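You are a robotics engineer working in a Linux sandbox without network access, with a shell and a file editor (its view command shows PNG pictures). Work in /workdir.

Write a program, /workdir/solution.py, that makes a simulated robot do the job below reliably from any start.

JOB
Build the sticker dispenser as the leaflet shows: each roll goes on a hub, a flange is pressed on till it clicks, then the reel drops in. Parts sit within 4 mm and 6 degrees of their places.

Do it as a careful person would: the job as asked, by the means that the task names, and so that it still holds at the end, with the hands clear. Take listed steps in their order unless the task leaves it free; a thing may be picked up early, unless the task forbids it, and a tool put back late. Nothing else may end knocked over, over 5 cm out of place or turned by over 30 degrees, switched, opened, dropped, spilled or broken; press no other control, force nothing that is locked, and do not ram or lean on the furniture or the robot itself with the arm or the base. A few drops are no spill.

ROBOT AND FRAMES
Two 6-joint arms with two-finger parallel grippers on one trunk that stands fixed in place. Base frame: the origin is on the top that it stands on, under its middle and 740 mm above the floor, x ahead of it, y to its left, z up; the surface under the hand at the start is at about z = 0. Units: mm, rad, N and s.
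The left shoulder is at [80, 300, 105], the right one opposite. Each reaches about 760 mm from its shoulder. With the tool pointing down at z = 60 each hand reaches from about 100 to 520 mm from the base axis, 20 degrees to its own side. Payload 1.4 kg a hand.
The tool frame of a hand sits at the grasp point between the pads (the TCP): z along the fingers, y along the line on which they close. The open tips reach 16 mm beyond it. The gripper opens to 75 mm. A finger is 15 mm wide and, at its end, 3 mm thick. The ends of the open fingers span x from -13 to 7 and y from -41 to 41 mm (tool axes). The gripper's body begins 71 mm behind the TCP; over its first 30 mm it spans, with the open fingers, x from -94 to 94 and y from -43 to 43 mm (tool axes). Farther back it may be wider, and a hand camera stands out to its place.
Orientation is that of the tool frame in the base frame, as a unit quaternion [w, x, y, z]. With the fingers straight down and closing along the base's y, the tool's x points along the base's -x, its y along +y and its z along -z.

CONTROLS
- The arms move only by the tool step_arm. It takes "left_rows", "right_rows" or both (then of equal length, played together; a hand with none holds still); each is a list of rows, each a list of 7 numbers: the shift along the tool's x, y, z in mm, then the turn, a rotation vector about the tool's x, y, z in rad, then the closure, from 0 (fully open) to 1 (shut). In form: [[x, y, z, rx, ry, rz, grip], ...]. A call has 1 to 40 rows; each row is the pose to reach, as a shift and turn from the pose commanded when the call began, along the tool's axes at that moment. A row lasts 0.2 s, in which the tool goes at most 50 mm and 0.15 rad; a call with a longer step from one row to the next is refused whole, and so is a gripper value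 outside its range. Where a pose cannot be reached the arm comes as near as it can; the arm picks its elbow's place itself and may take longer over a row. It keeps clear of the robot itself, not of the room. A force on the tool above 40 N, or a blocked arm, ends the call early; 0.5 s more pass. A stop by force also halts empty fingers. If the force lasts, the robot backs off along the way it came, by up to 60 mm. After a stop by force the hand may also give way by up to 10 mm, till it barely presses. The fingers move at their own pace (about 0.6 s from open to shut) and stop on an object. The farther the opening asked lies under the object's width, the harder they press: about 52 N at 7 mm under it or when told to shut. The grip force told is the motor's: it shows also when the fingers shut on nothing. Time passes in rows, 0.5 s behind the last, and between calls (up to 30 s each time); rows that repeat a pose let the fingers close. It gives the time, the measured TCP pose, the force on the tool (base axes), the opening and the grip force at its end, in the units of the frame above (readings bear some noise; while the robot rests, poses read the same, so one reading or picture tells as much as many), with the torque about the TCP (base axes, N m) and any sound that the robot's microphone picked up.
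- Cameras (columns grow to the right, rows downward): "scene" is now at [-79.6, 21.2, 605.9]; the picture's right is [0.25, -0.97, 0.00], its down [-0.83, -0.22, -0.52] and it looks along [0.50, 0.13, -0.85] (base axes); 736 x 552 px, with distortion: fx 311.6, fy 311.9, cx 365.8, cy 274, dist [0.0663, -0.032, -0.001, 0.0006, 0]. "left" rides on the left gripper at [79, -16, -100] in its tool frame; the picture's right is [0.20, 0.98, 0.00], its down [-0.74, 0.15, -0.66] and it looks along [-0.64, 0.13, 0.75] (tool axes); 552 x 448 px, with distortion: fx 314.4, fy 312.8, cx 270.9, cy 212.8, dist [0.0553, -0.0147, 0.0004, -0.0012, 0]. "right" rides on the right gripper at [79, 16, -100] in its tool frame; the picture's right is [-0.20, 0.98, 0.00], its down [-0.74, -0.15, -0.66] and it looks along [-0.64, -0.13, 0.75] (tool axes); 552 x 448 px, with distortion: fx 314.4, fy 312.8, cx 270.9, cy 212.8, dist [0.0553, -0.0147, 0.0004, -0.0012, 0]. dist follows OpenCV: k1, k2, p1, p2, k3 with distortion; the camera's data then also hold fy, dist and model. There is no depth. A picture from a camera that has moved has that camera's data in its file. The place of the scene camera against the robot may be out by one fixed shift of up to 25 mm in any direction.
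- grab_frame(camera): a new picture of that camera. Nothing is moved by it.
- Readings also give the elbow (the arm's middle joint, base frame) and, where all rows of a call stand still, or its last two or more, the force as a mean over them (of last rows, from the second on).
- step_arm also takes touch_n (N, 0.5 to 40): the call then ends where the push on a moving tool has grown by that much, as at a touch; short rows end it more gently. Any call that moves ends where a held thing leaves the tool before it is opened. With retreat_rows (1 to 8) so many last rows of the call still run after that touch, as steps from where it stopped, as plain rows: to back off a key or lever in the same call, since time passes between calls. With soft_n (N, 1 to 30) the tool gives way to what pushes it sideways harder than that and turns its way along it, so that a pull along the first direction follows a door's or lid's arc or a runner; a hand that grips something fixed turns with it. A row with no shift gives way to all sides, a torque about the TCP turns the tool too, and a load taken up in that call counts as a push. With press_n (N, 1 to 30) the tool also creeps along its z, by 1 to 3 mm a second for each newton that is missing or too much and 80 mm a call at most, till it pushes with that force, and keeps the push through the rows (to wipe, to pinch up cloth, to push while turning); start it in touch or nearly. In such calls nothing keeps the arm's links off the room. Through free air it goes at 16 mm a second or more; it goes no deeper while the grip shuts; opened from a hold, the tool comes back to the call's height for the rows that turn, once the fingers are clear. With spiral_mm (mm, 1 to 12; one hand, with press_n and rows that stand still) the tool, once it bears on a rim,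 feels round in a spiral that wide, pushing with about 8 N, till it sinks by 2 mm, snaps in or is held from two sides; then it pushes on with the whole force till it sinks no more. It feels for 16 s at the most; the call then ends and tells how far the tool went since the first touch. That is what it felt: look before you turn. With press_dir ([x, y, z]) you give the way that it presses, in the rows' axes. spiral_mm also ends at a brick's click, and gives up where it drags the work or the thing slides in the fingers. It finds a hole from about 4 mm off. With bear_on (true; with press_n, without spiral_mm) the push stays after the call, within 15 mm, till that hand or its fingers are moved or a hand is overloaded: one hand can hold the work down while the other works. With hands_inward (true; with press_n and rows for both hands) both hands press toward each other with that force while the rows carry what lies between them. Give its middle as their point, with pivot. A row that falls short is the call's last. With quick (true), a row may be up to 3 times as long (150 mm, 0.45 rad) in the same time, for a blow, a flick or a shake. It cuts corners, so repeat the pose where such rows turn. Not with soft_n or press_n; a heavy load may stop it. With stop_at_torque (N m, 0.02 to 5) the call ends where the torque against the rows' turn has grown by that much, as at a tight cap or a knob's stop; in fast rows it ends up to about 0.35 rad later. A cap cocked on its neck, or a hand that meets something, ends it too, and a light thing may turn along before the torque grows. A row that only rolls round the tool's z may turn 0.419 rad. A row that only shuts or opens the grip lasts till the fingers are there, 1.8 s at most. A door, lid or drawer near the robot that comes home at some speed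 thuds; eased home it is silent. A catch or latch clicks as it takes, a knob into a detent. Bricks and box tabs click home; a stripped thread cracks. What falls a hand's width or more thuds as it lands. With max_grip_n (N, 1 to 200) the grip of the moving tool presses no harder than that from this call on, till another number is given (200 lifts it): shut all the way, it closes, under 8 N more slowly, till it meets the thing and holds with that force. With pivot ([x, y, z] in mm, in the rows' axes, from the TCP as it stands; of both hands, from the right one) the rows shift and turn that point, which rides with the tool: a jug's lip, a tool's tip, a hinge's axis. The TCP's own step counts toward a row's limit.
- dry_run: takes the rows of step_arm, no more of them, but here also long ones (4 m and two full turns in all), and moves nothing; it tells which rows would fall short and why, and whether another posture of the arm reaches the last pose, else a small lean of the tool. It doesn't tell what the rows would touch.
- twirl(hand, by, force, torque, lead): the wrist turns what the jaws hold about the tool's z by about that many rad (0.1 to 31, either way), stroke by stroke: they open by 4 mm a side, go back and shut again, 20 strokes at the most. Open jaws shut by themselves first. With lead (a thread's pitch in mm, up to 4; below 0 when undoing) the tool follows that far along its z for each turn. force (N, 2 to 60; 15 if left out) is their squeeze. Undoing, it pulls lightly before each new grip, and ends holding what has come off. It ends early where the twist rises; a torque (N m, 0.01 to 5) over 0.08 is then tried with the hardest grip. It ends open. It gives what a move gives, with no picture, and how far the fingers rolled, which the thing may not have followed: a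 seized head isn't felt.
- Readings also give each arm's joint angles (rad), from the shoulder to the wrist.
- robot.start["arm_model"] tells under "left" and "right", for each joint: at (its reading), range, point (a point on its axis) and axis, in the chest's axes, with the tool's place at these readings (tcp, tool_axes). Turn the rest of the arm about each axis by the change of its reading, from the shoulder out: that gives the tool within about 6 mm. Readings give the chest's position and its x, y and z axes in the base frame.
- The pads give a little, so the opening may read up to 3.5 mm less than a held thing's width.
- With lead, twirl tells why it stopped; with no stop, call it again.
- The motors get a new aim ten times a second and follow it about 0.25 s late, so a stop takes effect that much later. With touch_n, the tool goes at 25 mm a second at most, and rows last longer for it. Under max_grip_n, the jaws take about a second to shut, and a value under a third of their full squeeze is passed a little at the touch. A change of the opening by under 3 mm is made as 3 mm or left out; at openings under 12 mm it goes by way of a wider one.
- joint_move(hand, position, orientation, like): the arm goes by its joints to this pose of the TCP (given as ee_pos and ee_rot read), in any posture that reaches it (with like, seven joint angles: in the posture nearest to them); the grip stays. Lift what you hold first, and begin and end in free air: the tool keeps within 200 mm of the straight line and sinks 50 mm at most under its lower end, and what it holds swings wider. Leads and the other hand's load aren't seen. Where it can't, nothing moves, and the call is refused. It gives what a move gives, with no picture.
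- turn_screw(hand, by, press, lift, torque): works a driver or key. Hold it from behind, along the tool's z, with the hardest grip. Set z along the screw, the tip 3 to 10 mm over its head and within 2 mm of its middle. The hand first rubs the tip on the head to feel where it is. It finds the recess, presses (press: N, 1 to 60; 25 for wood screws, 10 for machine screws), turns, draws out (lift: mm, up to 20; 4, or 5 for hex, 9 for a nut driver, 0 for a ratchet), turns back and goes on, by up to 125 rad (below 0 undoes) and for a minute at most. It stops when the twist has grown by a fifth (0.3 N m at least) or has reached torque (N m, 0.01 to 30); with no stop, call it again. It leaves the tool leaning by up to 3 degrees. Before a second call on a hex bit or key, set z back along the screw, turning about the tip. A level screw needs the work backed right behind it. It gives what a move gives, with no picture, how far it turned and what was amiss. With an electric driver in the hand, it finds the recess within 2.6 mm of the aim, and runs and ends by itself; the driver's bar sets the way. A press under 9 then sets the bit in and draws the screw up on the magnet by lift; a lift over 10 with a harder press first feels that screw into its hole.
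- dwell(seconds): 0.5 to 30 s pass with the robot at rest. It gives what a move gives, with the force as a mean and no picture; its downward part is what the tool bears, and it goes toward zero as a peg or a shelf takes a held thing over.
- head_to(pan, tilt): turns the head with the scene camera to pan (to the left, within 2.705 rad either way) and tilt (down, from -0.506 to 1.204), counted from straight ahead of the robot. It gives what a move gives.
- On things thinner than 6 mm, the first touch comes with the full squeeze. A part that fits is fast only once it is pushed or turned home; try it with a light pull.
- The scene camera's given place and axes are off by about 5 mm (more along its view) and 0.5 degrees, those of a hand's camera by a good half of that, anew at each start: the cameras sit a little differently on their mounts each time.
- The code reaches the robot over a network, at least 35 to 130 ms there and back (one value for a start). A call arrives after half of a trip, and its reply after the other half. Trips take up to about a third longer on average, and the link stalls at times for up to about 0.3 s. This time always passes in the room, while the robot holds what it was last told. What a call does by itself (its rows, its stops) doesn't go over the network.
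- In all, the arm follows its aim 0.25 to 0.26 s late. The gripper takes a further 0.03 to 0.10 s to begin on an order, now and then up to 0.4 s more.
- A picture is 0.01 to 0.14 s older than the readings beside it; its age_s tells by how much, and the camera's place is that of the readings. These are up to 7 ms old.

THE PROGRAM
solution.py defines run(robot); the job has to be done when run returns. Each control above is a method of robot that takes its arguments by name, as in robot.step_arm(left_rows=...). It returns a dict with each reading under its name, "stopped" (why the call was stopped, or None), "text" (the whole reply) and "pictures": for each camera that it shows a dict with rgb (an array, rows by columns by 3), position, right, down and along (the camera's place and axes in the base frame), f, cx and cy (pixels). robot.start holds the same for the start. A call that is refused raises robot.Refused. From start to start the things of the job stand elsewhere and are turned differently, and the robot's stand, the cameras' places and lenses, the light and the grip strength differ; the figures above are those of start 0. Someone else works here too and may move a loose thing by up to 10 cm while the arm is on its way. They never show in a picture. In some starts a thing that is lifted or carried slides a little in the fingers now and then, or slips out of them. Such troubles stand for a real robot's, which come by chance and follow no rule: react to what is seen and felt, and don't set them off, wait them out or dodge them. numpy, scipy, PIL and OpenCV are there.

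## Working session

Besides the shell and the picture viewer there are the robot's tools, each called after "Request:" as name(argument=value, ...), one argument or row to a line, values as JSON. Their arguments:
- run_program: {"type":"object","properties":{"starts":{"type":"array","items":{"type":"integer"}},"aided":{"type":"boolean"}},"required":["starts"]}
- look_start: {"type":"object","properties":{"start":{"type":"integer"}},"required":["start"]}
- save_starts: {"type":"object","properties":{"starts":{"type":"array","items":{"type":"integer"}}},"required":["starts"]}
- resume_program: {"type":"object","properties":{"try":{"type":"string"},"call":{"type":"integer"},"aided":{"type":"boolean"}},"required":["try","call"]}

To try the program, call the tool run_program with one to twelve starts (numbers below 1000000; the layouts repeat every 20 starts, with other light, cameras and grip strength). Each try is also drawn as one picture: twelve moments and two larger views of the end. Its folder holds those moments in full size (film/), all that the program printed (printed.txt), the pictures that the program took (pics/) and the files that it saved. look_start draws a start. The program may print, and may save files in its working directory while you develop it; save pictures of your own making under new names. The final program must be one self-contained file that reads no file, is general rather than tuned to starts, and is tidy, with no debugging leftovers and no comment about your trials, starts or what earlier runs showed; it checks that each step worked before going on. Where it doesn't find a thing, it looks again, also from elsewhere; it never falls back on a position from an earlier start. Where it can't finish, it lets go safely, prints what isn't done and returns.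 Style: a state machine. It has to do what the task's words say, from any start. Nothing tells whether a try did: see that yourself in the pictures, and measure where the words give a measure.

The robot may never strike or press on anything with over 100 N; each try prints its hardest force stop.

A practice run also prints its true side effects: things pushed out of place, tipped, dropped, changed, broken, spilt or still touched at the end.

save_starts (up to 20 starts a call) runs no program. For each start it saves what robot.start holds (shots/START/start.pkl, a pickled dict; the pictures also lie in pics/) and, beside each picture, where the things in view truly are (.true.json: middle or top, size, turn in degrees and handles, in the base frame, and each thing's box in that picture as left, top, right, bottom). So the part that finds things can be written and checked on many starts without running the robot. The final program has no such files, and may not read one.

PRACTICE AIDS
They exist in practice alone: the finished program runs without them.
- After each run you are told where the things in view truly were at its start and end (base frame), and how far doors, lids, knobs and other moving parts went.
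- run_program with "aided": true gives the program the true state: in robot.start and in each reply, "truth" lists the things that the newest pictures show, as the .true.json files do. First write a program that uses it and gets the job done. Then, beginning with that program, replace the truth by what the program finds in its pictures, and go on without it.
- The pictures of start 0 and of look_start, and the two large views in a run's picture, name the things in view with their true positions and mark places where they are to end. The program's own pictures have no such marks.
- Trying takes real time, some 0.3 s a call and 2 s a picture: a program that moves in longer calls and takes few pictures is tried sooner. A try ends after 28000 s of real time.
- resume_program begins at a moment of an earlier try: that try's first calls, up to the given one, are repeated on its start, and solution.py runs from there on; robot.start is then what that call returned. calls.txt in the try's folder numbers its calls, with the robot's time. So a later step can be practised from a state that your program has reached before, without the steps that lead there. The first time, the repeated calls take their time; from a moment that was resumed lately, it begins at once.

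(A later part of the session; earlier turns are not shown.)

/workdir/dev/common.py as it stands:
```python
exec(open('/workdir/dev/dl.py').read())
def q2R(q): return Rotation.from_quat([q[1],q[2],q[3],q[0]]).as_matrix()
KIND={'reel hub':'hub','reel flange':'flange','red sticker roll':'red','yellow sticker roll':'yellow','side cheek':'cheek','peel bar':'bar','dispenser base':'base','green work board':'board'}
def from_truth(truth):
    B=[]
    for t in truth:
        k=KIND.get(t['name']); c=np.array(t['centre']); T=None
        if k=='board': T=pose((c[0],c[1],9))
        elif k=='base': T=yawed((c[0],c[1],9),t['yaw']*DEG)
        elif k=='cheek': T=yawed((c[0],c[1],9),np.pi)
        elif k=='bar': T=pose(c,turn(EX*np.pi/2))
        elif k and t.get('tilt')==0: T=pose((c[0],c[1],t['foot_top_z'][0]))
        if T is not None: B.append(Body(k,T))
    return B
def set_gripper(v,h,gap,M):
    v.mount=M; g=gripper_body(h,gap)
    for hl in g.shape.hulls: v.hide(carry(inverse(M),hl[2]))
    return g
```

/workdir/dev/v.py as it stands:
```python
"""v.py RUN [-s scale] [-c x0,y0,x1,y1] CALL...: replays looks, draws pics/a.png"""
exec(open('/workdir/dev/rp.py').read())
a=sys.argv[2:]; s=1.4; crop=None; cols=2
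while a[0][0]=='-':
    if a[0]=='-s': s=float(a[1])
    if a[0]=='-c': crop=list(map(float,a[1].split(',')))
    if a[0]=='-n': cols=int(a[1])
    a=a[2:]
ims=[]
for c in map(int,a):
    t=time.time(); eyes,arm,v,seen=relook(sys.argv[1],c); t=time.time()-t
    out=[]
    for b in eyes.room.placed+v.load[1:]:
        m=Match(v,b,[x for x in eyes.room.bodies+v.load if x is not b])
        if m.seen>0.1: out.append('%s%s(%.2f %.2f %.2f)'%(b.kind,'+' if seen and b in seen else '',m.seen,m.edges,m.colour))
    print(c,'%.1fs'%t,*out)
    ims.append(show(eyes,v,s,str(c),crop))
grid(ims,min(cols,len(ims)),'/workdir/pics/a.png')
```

```bash
cd /workdir; ls runs | tail -5; wc -l src/*; cat dev/n.sh dev/r.sh; ls runs/031*
```

```text
027_start33
028_start33
029_start31
030_start31
031_start33
    12 src/00_head.py
   256 src/10_geometry.py
    65 src/20_parts.py
    58 src/25_gripper.py
   341 src/30_vision.py
    76 src/35_kinematics.py
   299 src/40_room.py
   202 src/45_arm.py
   273 src/50_planner.py
    88 src/55_seats.py
   138 src/60_eyes.py
   241 src/70_hands.py
   102 src/75_plans.py
   285 src/80_job.py
  2436 total
#!/bin/bash
# n.sh RUN: the main lines of the notes
grep -v "  look\|travel\|overview\|align\|take miss\|== \(decide\|plan\|take\|bring\|insert\|release\|press\)\|at grasp\|\] bring" $(ls -d /workdir/runs/$1* | head -1)/notes.txt | cut -c1-${2:-150}
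#!/bin/bash
# r.sh RUN A B [width]: notes of calls A..B
awk -v a=$2 -v b=$3 '{n=substr($1,2)+0; if(n>=a&&n<=b) print}' $(ls -d /workdir/runs/$1* | head -1)/notes.txt | grep -v "travel\|== \(decide\|plan\|take\)" | cut -c1-${4:-150} | head -70
calls.txt
film
film.png
notes.txt
pics
printed.txt
replies.pkl
solution.py
state
```

```bash
cd /workdir; dev/n.sh 031 170 | tail -80
```

```text
[199 0s] workplaces [53.1 52.3]
[199 0s] PLAN the hub for the red roll | hub [ 394.8 -477.6   28.1] right lean 114 cost 19.2 to [404.  -18.   43.8] board
[207 358s] gap 9.0 10 53.9
[216 372s] entered 0 0.09 of 0.0 [0.3 0.1 3.4] spot [-0.3  0.2  0. ] off [-0.4 -0.9  0. ]
[219 376s] == verify (37/378)
[219 376s] left hub True False true [-286.     0.    18.5] err [ 0.5 -5.4 -0.2]
[220 376s] PLAN the hub for the red roll | hub [375.2  12.4  27.2] left lean 60 cost 10.02 to [335.6 -89.2  11. ] board
[226 394s] gap 23.0 24 53.9
[238 416s] entered 0 10.67 of 10 [-0.5 -1.   2.9] spot [-0.4  0.   0. ] off [0.5 0.9 0. ]
[248 427s] entered 1 10.54 of 10 [-0.8 -1.7  2.9] spot [-0.4  0.   0. ] off [ 1.2 -1.1  0. ]
[256 436s] entered 2 3.37 of 10 [0.6 4.5 0.3] spot [-0.4  0.   0. ] off [-0.1  0.5  0. ]
[257 437s] seated 0.69 [-0.8  9.2  0.4]
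[258 439s] press 7 None -2.47 [0.5 6.8 5.7] [1.2 0.1 3.2] [ 0.2 -0.6 -0.1]
[262 445s] == verify (117/470)
[262 445s] left hub True True true [-185.   -40.    45.5] err [-0.3 -0.  -1.4]
[263 445s] PLAN the red roll | red [438.6 119.5  20. ] left lean -24 cost 7.15 to [335.4 -89.5  33. ] hub
[268 460s] gap 53.1 54 26.1
[270 462s] TROUBLE there is no free way for the left arm
[270 462s] == recover (129/484)
[280 479s] entered 0 56.45 of 66.0 [ 7.2 -9.6  3. ] spot [-0.2  0.3  0. ] off [-0.6  0.4  0. ]
[281 485s] seated -0.73 [ 2.6 -2.6  1.6]
[282 487s] press 7 None -2.53 [-5.2  5.6  2.3] [-0.1 -0.2  1.8] [ 0.1 -0.2  0.1]
[286 492s] == verify (168/527)
[286 492s] left red True True [1.4 0.8] true [-186.   -40.    44.5] err [ 0.2  0.7 -1.1]
[287 492s] PLAN the flange on the red roll | flange [ 258.3 -459.2   15. ] right lean -12 cost 7.85 to [335.4 -89.1  77. ] hub
[300 513s] gap 18.9 20 53.9
[312 529s] entered 0 16.08 of 22.0 [0.1 0.7 1.4] spot [-0.4 -0.1  0. ] off [ 0.5 -0.   0. ]
[313 531s] seated 1.26 [2.5 2.9 5.4]
[314 533s] press 9 None 1.18 [-1.6 -0.3  7.8] [ 0.2 -0.4  0.1] [-0.1 -0.1  0. ]
[315 535s] press 16 None 0.92 [-2.4 -1.3 12.9] [ 0.7 -0.1  0.3] [ 0.1 -0.2 -0. ]
[316 536s] press 21 None 0.38 [ 1.4 -0.1 19.1] [0.5 0.3 0.5] [ 0.2 -0.1  0. ]
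[317 537s] REPLY step_arm None heard: snap
[317 537s] press 25 None 0.01 [ 0.3  0.2 22.2] [1.5 0.6 0.4] [ 0.2 -0.3 -0. ]
[321 544s] == verify (238/601)
[321 544s] left flange False False true [-185.   -40.    73.5] err [ 0.2  0.5 -1.4]
[322 544s] PLAN the red reel | hub [335.4 -88.8  55. ] right lean 46 cost 14.61 to [182.6 -65.5   3. ] board
[330 559s] gap 53.1 54 20.8
[340 575s] entered 0 0.73 of 0.0 [ 0.6 -1.1  0.2] spot [-0.4  0.1  0. ] off [ 1.3 -0.2  0. ]
[343 579s] == verify (282/652)
[343 579s] left hub True False [353.8  93.2] true [-212.  -219.    27.5] err [ 0.3  1.1 -1.7]
[344 579s] PLAN the red reel | hub [155.3 -63.4  36.3] right lean 66 cost 5.93 to [ 394.7 -276.9   74. ] base
[347 583s] PLAN the red reel | hub [156.  -63.3  38.5] right lean 66 cost 5.49 to [ 394.7 -276.9   74. ] base
[353 592s] gap 53.4 54 26.3
[370 620s] entered 0 16.23 of 24 [ 0.5 -1.2  0.7] spot [-0.1 -0.4  0. ] off [-1.4  0.2  0. ]
[371 623s] seated -1.67 [ 1.3 -0.8  1.1]
[372 625s] press 7 None -1.64 [-2.2  0.1  5.4] [ 0.8  0.2 -0. ] [-0.  -0.3  0.2]
[376 630s] == verify (344/724)
[376 630s] left hub True False [0.5 0.9] true [47.  17.  64.5] err [-0.1 -0.6 -0. ]
[384 644s] PLAN the bar | bar [549.1 432.    8. ] left lean 75 cost 16.18 to [ 347.1 -274.4   48.5] base
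[393 658s] gap 0.0 11 36.5
[393 658s] TROUBLE the bar was not gripped
[393 658s] == recover (361/747)
[405 676s] PLAN the bar | bar [546.3 430.    8. ] left lean 75 cost 16.41 to [ 347.1 -274.4   48.5] base
[408 683s] PLAN the bar | bar [536.2 431.7   8. ] left lean 75 cost 16.92 to [ 347.1 -274.4   48.5] base
[411 685s] PLAN the bar | bar [528.8 433.4   8. ] left lean 75 cost 16.72 to [ 347.1 -274.4   48.5] base
[414 687s] PLAN the bar | bar [520.  433.7   8. ] left lean 75 cost 16.55 to [ 347.1 -274.4   48.5] base
[424 697s] gap 0.0 11 42.1
[424 697s] TROUBLE the bar was not gripped
[424 697s] == recover (390/783)
[442 723s] PLAN the bar | bar [518.3 432.3   8. ] left lean 60 cost 17.07 to [ 347.1 -274.4   48.5] base
[447 732s] gap 0.0 11 36.2
[447 732s] TROUBLE the bar was not gripped
[447 732s] == recover (417/818)
[465 758s] PLAN the bar | bar [516.9 432.1   8. ] left lean 60 cost 17.11 to [ 347.1 -274.4   48.5] base
[470 766s] gap 0.0 11 37.8
[470 766s] TROUBLE the bar was not gripped
[470 766s] == recover (442/851)
[488 792s] PLAN the bar | bar [514.3 431.9   8. ] left lean 75 cost 17.58 to [ 347.1 -274.4   48.5] base
[491 796s] PLAN the bar | bar [507.9 433.    8. ] left lean 75 cost 17.67 to [ 347.1 -274.4   48.5] base
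[494 798s] PLAN the bar | bar [500.7 432.9   8. ] left lean 75 cost 17.4 to [ 347.1 -274.4   48.5] base
[497 800s] PLAN the bar | bar [495.1 433.2   8. ] left lean 75 cost 17.24 to [ 347.1 -274.4   48.5] base
[504 808s] gap 0.0 11 37.7
[504 808s] TROUBLE the bar was not gripped
[504 808s] == recover (474/893)
[507 815s] END real 478/897
```

```bash
cd /workdir; dev/r.sh 031 376 384 200; cat src/40_room.py
```

```text
[376 630s]   look 62 r [-0.   1.   0.5] [-0.2 -0.   0.1] bh base[-0.  -0.9  0. ] hub*[-0.4 -1.  -0.3]
[376 630s] == verify (344/724)
[376 630s] left hub True False [0.5 0.9] true [47.  17.  64.5] err [-0.1 -0.6 -0. ]
[377 630s]   overview 63
[380 641s]   look 64 l [ 0. -0. -0.] [ 0. -0. -0.] 
[381 641s]   overview 65
[383 644s]   look 66 l [0. 0. 0.] [-0. -0.  0.] B bar*[0.4 4.3 1.3]
[384 644s]   overview 67
[384 644s] PLAN the bar | bar [549.1 432.    8. ] left lean 75 cost 16.18 to [ 347.1 -274.4   48.5] base
# ---------------------------------------------------------------- the room

CELL = 9.0
TABLE = np.stack(np.meshgrid(np.arange(-20, 620, CELL), np.arange(-850, 851, CELL), [0], indexing='ij'), 3)[:, :, 0]
INVENTORY = ('base', 'cheek', 'cheek', 'bar', 'yellow', 'red', 'hub', 'hub', 'flange', 'flange')
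COLOURS = {'base': BLUE, 'cheek': WHITE, 'bar': STEEL, 'yellow': YELLOW, 'red': RED, 'hub': BLACK, 'flange': WHITE}
# The tilts (degrees) in which a part comes to rest, and in how many headings each is tried.
ATTITUDES = {'base': [(0, 36)], 'cheek': [(0, 24), (90, 24), (-90, 24)], 'bar': [(90, 48)],
             'yellow': [(0, 1), (90, 16)], 'red': [(0, 1), (90, 16)], 'flange': [(0, 1), (15, 4), (180, 1), (155, 6)],
             'hub': [(0, 1), (38, 12), (75, 16), (105, 16)]}

# How far parts shift in their holders, along their own axes.
PLAY = {'cheek': (0.7, 1.2, 0.2), 'hub': (0.5, 0.5, 0.6), 'bar': (0.4, 0.4, 4)}


class Room:
    """What is known of the work place. Loose parts are either placed, missing or in a hand."""

    def __init__(self):
        self.board, self.leaflet = None, None
        self.strange, self.clutter = np.zeros(TABLE.shape[:2], np.uint8), np.zeros(TABLE.shape[:2])
        self.placed, self.missing = [], [Body(kind, np.eye(4)) for kind in INVENTORY]
        posts = [Shape().drum(50, 0, 160, BLACK).box((-38, 38), (-103, 103), (0, 8), BLACK).done()] * 2
        self.posts = [Body('arm', pose(foot_of(side) * [1, 1, 0]), shape=post) for side, post in zip((1, -1), posts)]
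        self.posts.append(Body('mast', pose(), shape=Shape().drum(48, 0, 50, ANY).drum(25, 50, 600, ANY).done()))

    @property
    def bodies(self):
        return [body for body in [self.board, *self.placed, self.leaflet] if body]

    def parts(self, kind):
        return [body for body in self.placed if body.kind == kind]

    def is_sure_of(self, body):
        """Whether a hand's camera has seen a thing where the model has it."""
        return body is self.board or body.inspected and body in self.placed

    def floor(self, points, part=None):
        """The height of the table, the board or the base's plate under points, for a part to lie on."""
        def over(body, half):
            return (abs(carry(inverse(body.T), points)[..., :2]) < half).all(-1)
        plates = [] if part is None or part.kind == 'base' else self.parts('base')
        return BOARD_TOP * over(self.board, BOARD_HALF) + sum(PLATE * over(base, (110, 60)) for base in plates)

    def lose(self, body):
        self.placed.remove(body)
        self.missing.append(body)

    def attach(self, part, holder):
        self.placed.remove(part)
        holder.riders.append(part)

    def detach(self, part, holder):
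        holder.riders.remove(part)
        self.placed.append(part)
        part.inspected, part.cov = False, spread(1.5, 1.5)

    def shed(self, hub):
        """Counts the outermost part on a hub as missing."""
        part = hub.riders.pop()
        part.held = part.inspected = False
        self.missing.append(part)

    def centre_up(self, hub):
        """Sets a hub in its block, and the parts on a hub, back to the middle of their small play."""
        for block in block_seats(self.board):
            if hub.snug and block.holds(hub, 2.5, 2):
                hub.move(block.nearest(hub, hub.T))
                hub.cov = spread((0.4, 0.4, 0.1), 0.2)
        loose = 0 if hub.snug else 1
        for rider, z, axial in zip(hub.riders, (ROLL_SEAT + loose, FLANGE_SEAT), (0.1 + 0.7 * loose, 0.2)):
            rider.T, rider.cov = hub.T @ pose(z * EZ), spread((0.3, 0.3, axial), 0.2, hub.T[:3, :3])

    def put(self, body, match):
        if body in self.missing:
            self.missing.remove(body)
            self.placed.append(body)
            body.inspected = False
        body.move(match.T)
        body.cov, body.level, body.snug = match.cov, match.body.level, match.body.snug

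    def find_board(self, view):
        """Finds the board as the green rectangle of its size, and sets the scene camera by it."""
        x, y = np.meshgrid(np.arange(-100, 800, 5.0), np.arange(-900, 900, 5.0), indexing='ij')
        pixels = view.project(np.stack([x, y, x * 0 + BOARD_TOP], 2))
        green = np.float32((view.sample(view.colour_maps[GREEN], pixels) - 0.4) * view.shows(pixels))
        u, v = np.meshgrid(*[np.arange(-390, 391, 5.0)] * 2, indexing='ij')
        best = []
        for yaw in np.arange(-40, 41, 2) * DEG:
            local = np.stack([u, v], 2) @ turn(EZ * yaw)[:2, :2]
            score = cv2.filter2D(green, -1, np.float32((abs(local) < BOARD_HALF).all(2)), borderType=cv2.BORDER_CONSTANT)
            best.append((score.max(), x.flat[score.argmax()], y.flat[score.argmax()], yaw))
        _, x, y, yaw = max(best)
        board = Body('board', yawed((x, y, BOARD_TOP), yaw), spread((8, 8, 0.01), (0.01, 0.01, 1.5)))
        view.cov = spread((4, 4, 7), 0.5)
        board.move(candidates(view, board, [board], count=1)[0])
        outline, _ = refine(view, [board], {board: board.T, view: view.T}, reach=(8, 5, 3))
        if len(outline) > 60 and outline.support().mean() > 0.35:
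            self.board, board.cov = board, None
            self.find_leaflet(view)

    def find_leaflet(self, view):
        """Looks for the leaflet behind the board."""
        sheet = Body('leaflet', self.board.T @ pose((170, 0, -BOARD_TOP)), spread((12, 70, 1), (0.2, 1, 3)))
        match = fit(view, sheet, [self.board], reach=(8, 5, 3))
        if match.good:
            self.leaflet = match.body
            self.leaflet.cov = None

    def usual_places(self, body):
        """The holders on the board that are meant for a part, and its seats on other parts.

        The bar may also lie in its notches with either collar up on a cheek.
        """
        places = {'cheek': [yawed((*xy, 0), yaw) for xy in STANDS for yaw in (0, np.pi)],
                  'bar': [pose(BAR_REST, turn(EX * np.pi / 2))],
                  'hub': [seat.relative for seat in block_seats(self.board)]}.get(body.kind, [])
        seats = [seat.T for seat in seats_for(self, body)]
        if body.kind == 'bar':
            seats += [T @ pose((-5.5, 0, 7 * s), turn(EY * s * 3.6 * DEG)) for T in seats for s in (-1, 1)]
        return [self.board.T @ T for T in places] + seats

    def resting(self, body, R, middle):
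        """A twin of a body, turned so, that lies on the floor with its middle over a point."""
        twin = body.twin(pose(middle - R @ body.shape.middle, R))
        twin.move(shifted(twin.T, EZ * (self.floor(middle, body) - twin.lowest())))
        twin.snug = False
        return twin

    def search(self, view, body, near=None, reach=150):
        """Looks for a part, all over the table or near a point. Returns the best good match, or None."""
        others = [other for other in self.bodies if other is not body] + view.load
        matches = []
        for seed in self.seeds(view, body, others, near, reach):
            matches.append(self.recognise(view, body, others, seed))
        matches = [match for match in matches if match.distinct and self.is_free(match.body, body)]
        return max(matches, key=lambda match: match.score, default=None)

    def is_free(self, twin, body):
        """Whether a part could be there: not inside another, under the floor or floating over it."""
        others = [other for other in members(self.bodies) if other not in body.group]
        threaded = [seat.holder for seat in seats_for(self, body) if seat.holder.kind == 'hub' and seat.holds(twin, 25, 8)]
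        inner = carry(twin.T, (twin.shape.points + twin.shape.middle) / 2)
        deep = np.mean(distance([other for other in others if other not in threaded], inner) < -2)
        return deep < 0.15 and -9 < twin.lowest() < 9 + 85 * (distance(others, carry(twin.T, twin.shape.points)).min() < 8)

    def unexplained(self, view, pixels, others):
        """For each colour the evidence at these pixels that known things do not account for."""
        flat = pixels.reshape(-1, 2)
        due = view.cast(view.rays(flat), members(others))[1]
        new = np.where(due == ANY, 1, 1 - view.colour_fit(flat, due)).reshape(pixels.shape[:-1])
        return np.array([view.sample(layer, pixels) * new for layer in view.colour_maps])

    def seeds(self, view, body, others, near, reach):
        """Places where much of a part's colour is seen."""
        points = TABLE + (self.floor(TABLE, body) + min(body.shape.middle[2] * 0.7, 25) + 2)[..., None] * EZ
        pixels = view.project(points)
        allowed = view.shows(pixels) & (carry(inverse(view.T), points)[..., 2] > 60)
        if near is not None:
            allowed &= np.linalg.norm((TABLE - near)[..., :2], axis=2) < reach
        if self.leaflet:
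            local = carry(inverse(self.leaflet.T), points)
            allowed &= (local[..., 0] < 0) | (abs(local[..., 1]) > 215)
        kinds = [member.kind for member in body.group]
        colour = COLOURS[next((kind for kind in kinds if kind in ('base', 'yellow', 'red')), body.kind)]
        evidence = np.zeros(allowed.shape, np.float32)
        if allowed.any():
            evidence[allowed] = self.unexplained(view, pixels[allowed][:, None], others)[colour, :, 0]
        size = 5 if body.kind in ('base', 'bar') else 1.8
        evidence = cv2.GaussianBlur(evidence, (0, 0), size) - 0.7 * cv2.GaussianBlur(evidence, (0, 0), 3 * size)
        seeds = []
        while len(seeds) < 5 and evidence.max() > (0.03 if body.kind == 'bar' else 0.1):
            seeds.append(points.reshape(-1, 3)[evidence.argmax()])
            evidence[np.linalg.norm(points - seeds[-1], axis=2) < 22 * size] = 0
        return seeds

    def recognise(self, view, body, others, seed):
        """The best match for a part near a point, from its silhouettes in all the ways it can lie."""
        scale = view.focal[0] / np.linalg.norm(seed - view.centre)
        step = 1.25 * body.shape.radius * scale / 18
        more = 4 + int(35 * scale / step)
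        line = np.arange(-18 - more, 19 + more) * step
        pixels = view.project(seed) + np.stack(np.meshgrid(line, line), 2)
        evidence = np.float32((self.unexplained(view, pixels, others) - 0.35) * view.shows(pixels))
        rays = view.rays(pixels[more:-more, more:-more].reshape(-1, 2))
        ranked = []
        for rank, (tilt, count) in enumerate(ATTITUDES[body.kind]):
            tried = []
            for heading in np.arange(count) * 2 * np.pi / count:
                twin = self.resting(body, turn(EZ * heading) @ turn(EY * tilt * DEG), seed)
                twin.move(shifted(twin.T, view.on_level(view.project(seed), twin.centre[2]) - twin.centre))
                colours = view.cast(rays, twin.group)[1].reshape(37, 37)
                score = sum((cv2.matchTemplate(evidence[c], np.float32(colours == c), cv2.TM_CCORR)
                             for c in np.unique(colours) if c != ANY), np.zeros((2 * more + 1,) * 2))
                row, column = np.unravel_index(score.argmax(), score.shape)
                middle = view.on_level(pixels[row + 18, column + 18], twin.centre[2])
                tried.append((score.max(), rank, self.resting(body, twin.T[:3, :3], middle)))
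            ranked += sorted(tried, key=lambda entry: -entry[0])[:4 if body.kind in ('base', 'cheek') else 2]
        best, matches = max(entry[0] for entry in ranked), []
        for score, rank, twin in ranked:
            if score >= best - 0.4 * abs(best):
                twin.level = body.kind == 'base'
                twin.cov = twin.leeway(6, 6) if twin.level else spread((6, 6, 3), 10)
                matches.append(self.levelled(view, fit(view, twin, others, [twin.T], reach=(7, 4, 3)), others))
                matches[-1].score -= (rank > 0) * 0.25 / scale * (body.kind != 'cheek')
        return max(matches, key=lambda match: match.score)

    def levelled(self, view, match, others):
        """The match of a part that stands flat on the floor, if that is about as good as the given one."""
        body = match.body
        if body.kind == 'bar':
            return self.laid_down(view, body.twin(), others)
        if angle(body.axis, EZ) > 14 * DEG or body.lowest() > self.floor(body.centre, body) + 8:
            return match
        twin = self.resting(body, swing(body.axis, EZ) @ body.T[:3, :3], body.centre)
        twin.level, twin.cov = True, spread((3, 3, 0.3), (0.2, 0.2, 3))
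        level = fit(view, twin, others, [twin.T], reach=(4, 3))
        return level if level.score > match.score - 0.08 * abs(match.score) else match

    def laid_down(self, view, bar, others):
        """The match of the bar as it rests on what is under it, since its shine leaves its distance in doubt."""
        along, slopes = np.linspace(-97.5, 97.5, 27), np.linspace(-0.6, 0.6, 241)
        for _ in range(3):
            line = carry(bar.T, np.outer(along, EZ))
            heights = np.arange(0, max(line[:, 2].max(), 0) + 12, 0.5)
            columns = (line[:, None] * [1, 1, 0] + np.outer(heights, EZ)).reshape(-1, 3)
            solid = distance([body for body in members(others) if not body.held], columns, 1) < 0.3
            ground = (solid.reshape(len(along), -1) * heights).max(1) + np.where(abs(along) > 95, 8, 6)
            middles = (ground - np.outer(slopes, along)).max(1)
            levels = middles.min() + slopes[middles.argmin()] * along[[0, -1]]
            rays = line[[0, -1]] - view.centre
            a, b = view.centre + rays * ((levels - view.centre[2]) / np.minimum(rays[:, 2], -20))[:, None]
            bar.move(pose((a + b) / 2, swing(bar.axis, unit(b - a)) @ bar.T[:3, :3]))
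        bar.level, bar.cov = True, spread((3, 3, 0.3), (0.2, 0.2, 2))
        return fit(view, bar, others, [bar.T], reach=(4, 3))

    def in_holder(self, view, body, near=None):
        """The match of a part in one of its holders, anywhere or near a point, or None."""
        others = [other for other in self.bodies if other is not body] + view.load
        matches = []
        for twin in [body.twin(T) for T in self.usual_places(body)]:
            if (near is None or np.linalg.norm(twin.centre - near) < 40) and view.inside(view.project(twin.centre), -60) \
                    and self.is_free(twin, body):
                twin.level = twin.snug = True
                twin.cov = spread(PLAY.get(body.kind, (0.8, 0.8, 0.3)), 0.3, twin.T[:3, :3])
                matches.append(fit(view, twin, others, reach=(3,)))
        return max([match for match in matches if match.good and match.seen > 0.5 and match.colour > 0.65],
                   key=lambda match: match.score, default=None)

    def note_clutter(self, view):
        """Marks where other things lie on the table, with a height that grows with their size."""
        pixels = view.project(TABLE)
        evidence = self.unexplained(view, pixels, self.bodies)
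        strange = (evidence[[YELLOW, RED, BLUE, STEEL]].sum(0) > 0.5) & (self.floor(TABLE) == 0)
        shown = view.shows(pixels)
        self.strange[shown] = strange[shown]
        blobs = cv2.morphologyEx(self.strange, cv2.MORPH_OPEN, np.ones((4, 4), np.uint8))
        depth = cv2.distanceTransform(blobs, cv2.DIST_L2, 3) * CELL
        self.clutter = cv2.dilate(np.minimum(30 * blobs + 1.5 * depth, 115), np.ones((3, 3), np.uint8))

    def over_clutter(self, points):
        """How high points are above those other things."""
        cell = np.clip(((points[:, :2] - TABLE[0, 0, :2]) / CELL).round().astype(int), 0, np.array(TABLE.shape[:2]) - 1)
        height = self.clutter[cell[:, 0], cell[:, 1]]
        return np.where(height > 0, points[:, 2] - height, np.inf)

    def take_stock(self, view):
        """Looks for every part that is missing."""
        failed = set()
        for body in sorted(self.missing, key=lambda body: INVENTORY.index(body.kind)):
            if body.kind not in failed:
                match = self.in_holder(view, body) or self.search(view, body)
                if match:
                    self.put(body, match)
                else:
                    failed.add(body.kind)


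def distance(bodies, points, far=40.0):
    """Each point's distance from the nearest of these bodies, up to far (one figure, or one for each point)."""
    least = np.array(np.broadcast_to(far, len(points)), float)
    for body in bodies:
        local = carry(inverse(body.T), points)
        near = np.flatnonzero(np.maximum(body.shape.lo - local, local - body.shape.hi).max(1) < least)
        if len(near):
            least[near] = np.minimum(least[near], body.shape.distance(local[near]))
    return least


def hide_robot(view, arms):
    """Takes arms (side, joint angles) and the scene camera's mast out of account in a view."""
    ball = np.array([p for p in product((-1, 0, 1), repeat=3) if any(p)], float)
    ball, into = unit(ball) * 1.08, inverse(view.T)
    for side, q in arms:
        chain, radii = arm_balls(side, q)
        for k in range(len(chain) - 1):
            view.hide(carry(into, np.vstack([chain[k] + ball * radii[k], chain[k + 1] + ball * radii[k + 1]])), 1)
        view.hide(carry(into, foot_of(side) * [1, 1, 0] + list(product((-42, 42), (-108, 108), (0, 8)))), 1)
    view.hide(carry(into, np.vstack([ball * 55 + (0, 0, 10), ball * 26 + (-90, 0, 420)])), 1)
```

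```bash
cd /workdir; cat src/60_eyes.py src/80_job.py
```

```text
# ---------------------------------------------------------------- keeping track of things

def lock(view, bodies, others):
    """Sets a camera's pose by bodies whose places are known."""
    home, best = view.T, (0.0, view.T)
    for T in candidates(view, view, bodies, others):
        view.T = T
        outline, _ = refine(view, bodies, {view: home}, others, reach=(6, 3), noise=2.5)
        best = max(best, ((outline.support() - 0.25).sum(), view.T), key=lambda entry: entry[0])
    view.T = best[1]
    return best[0] > 0


def widened(body, mm, degrees):
    twin = body.twin()
    twin.cov, twin.snug = body.cov + body.leeway(mm, degrees), False
    return twin


class Eyes:
    """Keeps the model of the room and the arms' errors in step with the pictures."""

    def __init__(self, robot, room, arms):
        self.robot, self.room, self.arms = robot, room, arms
        self.scene_shift, self.scene_turn = np.zeros(3), np.eye(4)

    def overview(self, picture=None):
        """Takes in a picture of the scene camera."""
        room, view = self.room, View(picture or self.robot.grab_frame(camera='scene')['pictures']['scene'])
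        given, view.T = view.T, shifted(view.T @ self.scene_turn, self.scene_shift)
        hide_robot(view, [(arm.side, arm.q) for arm in self.arms])
        if room.board:
            view.cov = spread(2, 0.25)
            lock(view, [room.board] + [body for body in room.placed if body.inspected], room.bodies)
        else:
            room.find_board(view)
        if room.board:
            self.scene_shift = view.centre - given[:3, 3]
            self.scene_turn = pose(R=given[:3, :3].T @ view.T[:3, :3])
            if not room.leaflet:
                room.find_leaflet(view)
            for body in list(room.placed):
                self.glance(view, body)
            room.take_stock(view)
            room.note_clutter(view)

    def glance(self, view, body):
        """Checks from afar that a part is still where it was."""
        others = [other for other in self.room.bodies if other is not body]
        if Match(view, body, others).seen > 0.5:
            match = fit(view, widened(body, 2, 2), others, [body.T], reach=(4, 3))
            if not match.good:
                self.relocate(view, body, match)
            elif np.linalg.norm(match.body.centre - body.centre) > 8:
                self.room.put(body, match)
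                body.inspected = False

    def relocate(self, view, body, poor):
        """Looks around for a part that a picture does not bear out."""
        match = self.room.search(view, body, body.centre)
        if match and match.score > poor.score:
            self.room.put(body, match)
            body.inspected = False
        elif poor.colour < 0.35 and poor.seen > 0.55 or poor.edges < 0.12 and poor.colour < 0.6 and poor.seen > 0.5:
            self.room.lose(body)

    def look(self, arm):
        """Takes in a picture of a hand's camera. Returns the parts that it bears out."""
        room, view = self.room, arm.picture()
        hide_robot(view, [(other.side, other.q) for other in self.arms if other is not arm])
        expected = view.T
        lock(view, [room.board] + [body for body in room.placed if body.inspected or body.kind == 'base'],
             room.bodies + view.load)
        seen = [arm.load] if arm.load and self.check_load(view, arm.load) else []
        seen += [body for body in list(room.placed) if self.check(view, body)]
        room.take_stock(view)
        for body in members(seen):
            body.cov = body.cov + body.leeway(0.15, 0.15)
            if body.kind == 'hub':
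                room.centre_up(body)
        free = {view: expected, **{body: body.T for body in members(seen)}}
        _, covs = refine(view, [room.board] + seen, free, room.bodies + view.load, reach=(3, 2))
        arm.learn(expected, view, covs.pop(view))
        for body, cov in covs.items():
            body.cov = cov
        return seen

    def check(self, view, body):
        """Brings a part's pose up to date. Says whether it can be used to set the camera."""
        room = self.room
        others = [other for other in room.bodies if other is not body] + view.load
        if not (view.relative(body)[2, 3] > 0 and view.inside(view.project(body.centre), -250)):
            return False
        now = Match(view, body, others)
        near = np.linalg.norm(body.centre - view.centre) < 400
        if now.seen < 0.3 or not near:
            return body.inspected and near and now.seen > 0.08 and now.edges > 0.3
        if body.inspected and now.good and (body.snug or now.edges > 0.55):
            return True
        match = self.refit(view, body, others, thorough=now.seen > 0.5 and body.kind != 'base')
        if body.inspected and now.good and match.score < now.score + 0.15 * abs(now.score):
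            return True
        if not match.good:
            self.relocate(view, body, match)
            return False
        if match.seen < 0.55 and (body.snug or not body.inspected):
            return False
        room.put(body, match)
        body.cov, body.inspected = match.cov + body.leeway(0.7, 0.3), True
        return True

    def refit(self, view, body, others, thorough):
        """The best match for a part about where it was; if thorough, also lying otherwise or in a holder."""
        snug = thorough and self.room.in_holder(view, body, body.centre)
        if snug and body.kind == 'bar':
            return snug
        matches = [fit(view, widened(body, 3, 3), others)]
        if body.kind == 'bar':
            matches = [self.room.laid_down(view, matches[0].body, others)]
        if thorough and not body.inspected:
            matches.append(self.room.recognise(view, body, others, body.centre))
        free = max(matches, key=lambda match: match.score)
        return snug if snug and snug.score > free.score - 0.25 * abs(free.score) else free

    def check_load(self, view, load):
        """Follows a part that may have slid in the fingers; of the bar too little is seen for that."""
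        if load.kind == 'bar':
            return False
        others = self.room.bodies + view.load[:1]
        now = Match(view, load, others)
        if now.good and now.edges > 0.55:
            load.cov = load.cov + load.leeway(0.3, 0.5)
            return True
        match = fit(view, widened(load, 5, 8), others)
        if match.score > now.score + 0.1 * abs(now.score):
            load.move(match.T)
            load.cov, now = match.cov + load.leeway(0.3, 0.5), match
        return now.good
# ---------------------------------------------------------------- the job

class Job:
    """The state machine. Each state does one thing and returns the name of the next.

    survey -> decide -> plan -> take -> bring -> insert (-> press) -> release -> verify -> decide ... -> check -> finish.
    decide picks the leaflet's first step that is not done. Trouble in any state leads to recover.
    """

    PATIENCE = 80

    def __init__(self, robot):
        self.robot, self.room = robot, Room()
        self.arms = [Arm(robot, name) for name in SIDE]
        self.eyes = Eyes(robot, self.room, self.arms)
        self.hands = Hands(self.room, self.eyes, self.arms)
        self.planner = Planner(self.room, self.hands, self.arms)
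        self.state, self.step, self.effort = 'survey', 'the base', Counter()
        self.parts, self.seats, self.current, self.workplace = [], [], None, (None, None)
        self.doubtful, self.checked = [], False

    def run(self):
        while self.state != 'done':
            checkpoint(self)  #D
            self.effort[self.step] += 1
            overdue = self.effort[self.step] - self.PATIENCE
            if overdue > 0 and not any(arm.load for arm in self.arms):
                self.state = 'finish'
            elif overdue > 20:
                self.state = 'lower'
            try:
                self.state = getattr(self, self.state)()
            except (Trouble, self.robot.Refused) as trouble:
                print('Trouble with %s: %s.' % (self.step, trouble))
                note('TROUBLE', trouble)  #D
                self.effort[self.step] += 3
                self.state = 'done' if self.state == 'finish' and overdue > 0 or overdue > 40 else 'recover'
        print('Not done: %s and the steps after it.' % self.step if self.step else 'The dispenser is built.')

    @property
    def base(self):
        return next(iter(self.room.parts('base')), None)

    def fitted(self, kind):
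        return [body for body in members(self.room.parts('base')) if body.kind == kind]

    # -------- looking

    def survey(self):
        """Raises and parks the arms, finds the parts and lets each hand learn its errors."""
        self.eyes.overview(self.robot.start['pictures']['scene'])
        for arm in self.arms:
            arm.drive([arm.q - SHOULDER * 0.33], 20)
        for arm in self.arms:
            self.hands.park(arm)
        self.eyes.overview()
        self.look_around(lambda: not self.room.board)
        if not self.room.board:
            return 'finish'
        for arm, block in zip(self.arms, block_seats(self.room.board)[::-1]):
            for point in (block.T[:3, 3], self.base.T[:3, 3] if self.base else self.room.board.centre):
                self.hands.look_at(point + 20 * EZ, [arm])
        return 'search' if self.room.missing else 'decide'

    def look_around(self, needed):
        """Turns the head both ways for as long as is needed, and back."""
        pan, tilt = self.robot.start['head pan, tilt']
        for aside in (0.55, -0.55, 0) if needed() else ():
            if needed() or not aside:
                self.robot.head_to(pan=pan + aside, tilt=tilt)
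                self.eyes.overview()

    def search(self):
        """Looks for missing parts: with the head turned both ways, then with the hands all round.

        A hub that is nowhere to be seen with its roll on has lost it.
        """
        for arm in self.arms:
            self.hands.park(arm)
        self.look_around(lambda: self.room.missing)
        spots = [(body.centre, self.arms) for body in self.room.missing if body.cov is not None]
        spots += [(foot_of(arm.side) * [1, 1, 0] + turn(EZ * arm.side * heading * DEG) @ (reach, 0, 20), [arm])
                  for reach, headings in ((210, (80, 35)), (380, (60, 25, -10, -45)), (210, (-15, -70)))
                  for arm in self.arms for heading in headings]
        for point, arms in spots:
            if self.room.missing:
                self.hands.look_at(point, arms)
        for hub in [body for body in self.room.missing if body.riders]:
            while hub.riders:
                self.room.shed(hub)
        return 'decide'

    # -------- deciding

    def adopt(self):
        """Counts the parts that a hand's camera has seen on their seats as fitted; a flange has to click instead."""
        for part in list(self.room.placed):
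            for seat in seats_for(self.room, part):
                if part.inspected and part.kind != 'flange' and seat.holds(part):
                    self.room.attach(part, seat.holder)
                    break

    def decide(self):
        """Sets the parts and the seats of the first step that is not done."""
        self.adopt()
        self.eyes.overview()
        base, room = self.base, self.room
        if not base:
            return self.aim_at('the base', [], [])
        if len(self.fitted('cheek')) < 2:
            free = [seat for seat in cheek_seats(base) if not any(seat.holds(cheek, 15, 30) for cheek in base.riders)]
            return self.aim_at('cheek %d' % (3 - len(free)), room.parts('cheek'), free)
        for colour in ('yellow', 'red'):
            if not self.fitted(colour):
                return self.decide_reel(colour)
        if not self.fitted('bar'):
            return self.aim_at('the bar', room.parts('bar'), [bar_seat(base), bar_seat(base).let_go_higher(8)])
        return 'check'

    def decide_reel(self, colour):
        room, blocks = self.room, block_seats(self.room.board)
        hub = next((hub for hub in room.parts('hub') if hub.riders and hub.riders[0].kind == colour), None)
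        if hub and len(hub.riders) == 2:
            return self.aim_at('the %s reel' % colour, [hub], [reel_seat(self.base, colour)])
        if not hub:
            if self.workplace[0] not in room.placed or self.workplace[0].riders:
                self.workplace = self.planner.workplace(self.base, colour)
            hub, blocks = self.workplace[0], [self.workplace[1]]
        if not hub or not any(block.holds(hub) for block in blocks):
            return self.aim_at('the hub for the %s roll' % colour, [hub] * bool(hub), blocks)
        if not hub.riders:
            return self.aim_at('the %s roll' % colour, room.parts(colour), [roll_seat(hub)])
        return self.aim_at('the flange on the %s roll' % colour, room.parts('flange'), [flange_seat(hub)])

    def aim_at(self, step, parts, seats):
        self.step, self.parts, self.seats = step, parts, seats
        if not parts:
            self.effort[step] += 30
        return 'plan' if parts else 'search'

    def plan(self):
        """Finds the next leg. Its part and its seat are looked at closely before it is begun."""
        self.current = self.planner.next_leg(self.parts, self.seats)
        involved = [self.current.part] if self.current else self.parts
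        involved += [seat.holder for seat in self.seats if seat.holder is not self.room.board]
        unsure = [body for body in involved if not body.inspected]
        if unsure:
            self.hands.inspect(unsure[0], self.arms if not self.current or unsure[0] is not self.current.part
                               or unsure[0] in self.hands.in_vain else [self.current.arm])
            return 'decide'
        if not self.current:
            self.workplace = (None, None)
            for body in self.room.placed:
                body.inspected = False
            self.effort[self.step] += 10
            raise Trouble('no way is found')
        p = self.current  #D
        note('PLAN', self.step, '|', p.part.kind, p.part.centre, p.arm.name, 'lean', p.leg.grasp.lean, 'cost', p.cost, 'to', p.seat.T[:3, 3], p.seat.holder.kind)  #D
        return 'take'

    # -------- doing

    def take(self):
        plan = self.current
        rise = self.hands.source(plan.part).rise
        if not self.hands.approach(plan.leg, plan.part):
            return 'decide'
        self.hands.grip(plan.arm, plan.part)
        self.hands.lift(plan.arm, rise)
        return 'bring'

    def bring(self):
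        """Carries the load to its seat or, if that cannot be done as things are now, to a rest."""
        plan, holder = self.current, self.current.seat.holder
        if not self.room.is_sure_of(holder):
            self.eyes.overview()
            if holder in self.room.placed:
                self.hands.inspect(holder, [plan.arm])
        stance = self.hands.stance(plan.arm, plan.seat)
        if not self.room.is_sure_of(holder) or stance.T is None:
            return 'set_aside'
        return 'insert' if self.hands.bring(plan.arm, plan.seat, stance) else 'bring'

    def set_aside(self):
        """Makes a free place the goal of the load: one on which it stays put or, failing that, any."""
        plan = self.current
        for attitude in (None, DOWN @ plan.part.T[:3, :3]):
            stances = [(self.hands.stance(plan.arm, rest).cost, rest) for rest in rests(self.room, plan.part, attitude)]
            cost, rest = min(stances, key=lambda entry: entry[0], default=(np.inf, None))
            if cost < np.inf:
                plan.seat = rest
                return 'bring'
        return 'lower'

    def lower(self):
        """The last resort with a load: however it is held, it is set down over a free place or where it is."""
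        arm = self.current.arm
        if self.current.troubles < 8:
            self.hands.move_over_free_place(arm)
        arm.lower_load()
        self.hands.let_go(arm)
        return 'decide'

    def insert(self):
        plan = self.current
        if not self.hands.insert(plan.arm, plan.seat):
            plan.arm.mishaps[plan.leg.grasp] += 2
            return 'set_aside' if plan.seat.depth else 'lower'
        return 'press' if plan.seat.depth and not plan.seat.fall else 'release'

    def press(self):
        self.hands.press(self.current.arm, self.current.seat)
        return 'release'

    def release(self):
        """Lets go of the load. A flange that has clicked is from then on one with its hub."""
        plan, holder = self.current, self.current.seat.holder
        self.hands.let_go(plan.arm)
        plan.part.move(plan.seat.nearest(plan.part, plan.part.T))
        if holder is not self.room.board:
            holder.cov = holder.cov + holder.leeway(0.7, 0.4)
        if plan.seat.catch and plan.arm.clicked:
            self.room.attach(plan.part, holder)
        self.eyes.look(plan.arm)
        if plan.seat.depth and not plan.seat.holds(plan.part):
            plan.part.inspected = False
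        self.doubtful = [plan.part]
        return 'verify'

    def verify(self):
        """Looks at parts till it is clear whether they are on their seats."""
        for part in self.doubtful:
            for arms in ([self.current.arm] if self.current else self.arms, self.arms):
                if part in self.room.placed and not part.inspected:
                    self.hands.inspect(part, arms)
            note('left', part.kind, part.inspected, part.snug, *[np.array(s.offset(part)) for s in seats_for(self.room, part)], truth(self.room, part))  #D
        return 'decide'

    def recover(self):
        """Gets the hands clear after trouble, forgets a load that has gone, and looks afresh."""
        reply, plan = self.robot.dwell(seconds=3), self.current
        for arm in self.arms:
            arm.read(reply)
        if plan:
            plan.troubles += 1
            plan.arm.mishaps[plan.leg.grasp] += 0.7
        if plan and plan.arm.load:
            arm = plan.arm
            if 'pop' in arm.heard and len(arm.load.riders) == 2:
                self.room.shed(arm.load)
            if arm.gap < 1.2:
                self.room.missing.append(arm.forget_load())
            elif plan.troubles > 5 or abs(arm.gap - arm.grasp.width) > 6:
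                return 'lower'
            else:
                self.hands.back_off(arm)
                return 'bring' if plan.troubles < 3 else 'set_aside'
        for arm in self.arms:
            self.hands.get_clear(arm)
            self.hands.park(arm)
        self.eyes.overview()
        return 'search' if self.room.missing else 'decide'

    # -------- ending

    def check(self):
        """Doubts the reels and the bar once more, so that each has to be seen on its seat again."""
        if self.checked:
            self.step = None
            return 'finish'
        self.checked, self.doubtful = True, [part for part in self.base.riders if part.kind != 'cheek']
        for part in self.doubtful:
            self.room.detach(part, self.base)
        return 'verify'

    def finish(self):
        """Takes the hands away."""
        for arm in self.arms:
            self.hands.get_clear(arm)
            self.hands.park(arm)
        return 'done'


def run(robot):
    Job(robot).run()
```

```bash
cd /workdir; python3 dev/v.py 031 -s 1 -n 2 377 381 383 384; ls runs/031_start33/state | head -40 | tr '\n' ' '; cat dev/rp.py
```

```text
377 0.4s base(0.27 0.04 0.78)
381 0.8s
383 1.5s bar(1.00 0.08 0.94)
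384 0.3s bar(0.56 0.33 0.83)
job_bring0209.pkl job_bring0228.pkl job_bring0270.pkl job_bring0273.pkl job_bring0302.pkl job_bring0332.pkl job_bring0355.pkl job_decide0198.pkl job_decide0219.pkl job_decide0262.pkl job_decide0286.pkl job_decide0321.pkl job_decide0343.pkl job_decide0346.pkl job_decide0376.pkl job_decide0380.pkl job_decide0383.pkl job_decide0398.pkl job_decide0401.pkl job_decide0404.pkl job_decide0407.pkl job_decide0410.pkl job_decide0413.pkl job_decide0429.pkl job_decide0432.pkl job_decide0435.pkl job_decide0438.pkl job_decide0441.pkl job_decide0452.pkl job_decide0455.pkl job_decide0458.pkl job_decide0461.pkl job_decide0464.pkl job_decide0475.pkl job_decide0478.pkl job_decide0481.pkl job_decide0484.pkl job_decide0487.pkl job_decide0490.pkl job_decide0493.pkl """offline replay helpers"""
exec(open('/workdir/dev/common.py').read())
RESUME=None
_src=open('/workdir/dev/debug.py').read()
exec(_src[:_src.index('def checkpoint')])
def note(*a): print(*[round(float(x),2) if isinstance(x,(float,np.floating)) else x for x in a])
def checkpoint(j): pass
def rundir(r): return r if '/' in str(r) else sorted(glob.glob('/workdir/runs/%s*'%r))[0]
def picfiles(r): return sorted(f for f in glob.glob(rundir(r)+'/pics/*.png') if not os.path.basename(f).startswith('000'))
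class Off:
    Refused=RuntimeError
    def __init__(s): s.pic=None
    def grab_frame(s,camera): return {'pictures':{camera:s.pic}}
DBG['robot']=Off()
def load(r,name): return Loader(open(rundir(r)+'/state/'+name+'.pkl','rb')).load()
def replies(r):
    f=open(rundir(r)+'/replies.pkl','rb'); out=[]
    try:
        while 1: out.append(pickle.load(f))
    except EOFError: return out
VIEWS=[]
_init=View.__init__
def _spy(self,p): _init(self,p); VIEWS[:]=[self]
View.__init__=_spy
def relook(r,call,run=True):
    name=('look%04d' if os.path.exists(rundir(r)+'/state/look%04d.pkl'%call) else 'over%04d')%call
    eyes,arm,k=load(r,name); DBG['robot'].pic=loadpic(picfiles(r)[k-1])
    if not run: return eyes,arm
    seen=eyes.look(arm) if arm else eyes.overview()
    return eyes,arm,VIEWS[0],seen
def show(eyes,view,s=1.5,txt=None,crop=None):
    b=[x for x in eyes.room.bodies if x.kind!='leaflet']+view.load
    im=draw(view,Outline(view,b),s=s,extra=None)
    if crop: h,w=im.shape[:2]; im=im[int(crop[1]*h):int(crop[3]*h),int(crop[0]*w):int(crop[2]*w)].copy()
    if txt: cv2.putText(im,txt,(5,18),0,0.55,(0,255,255),2)
    return im
```

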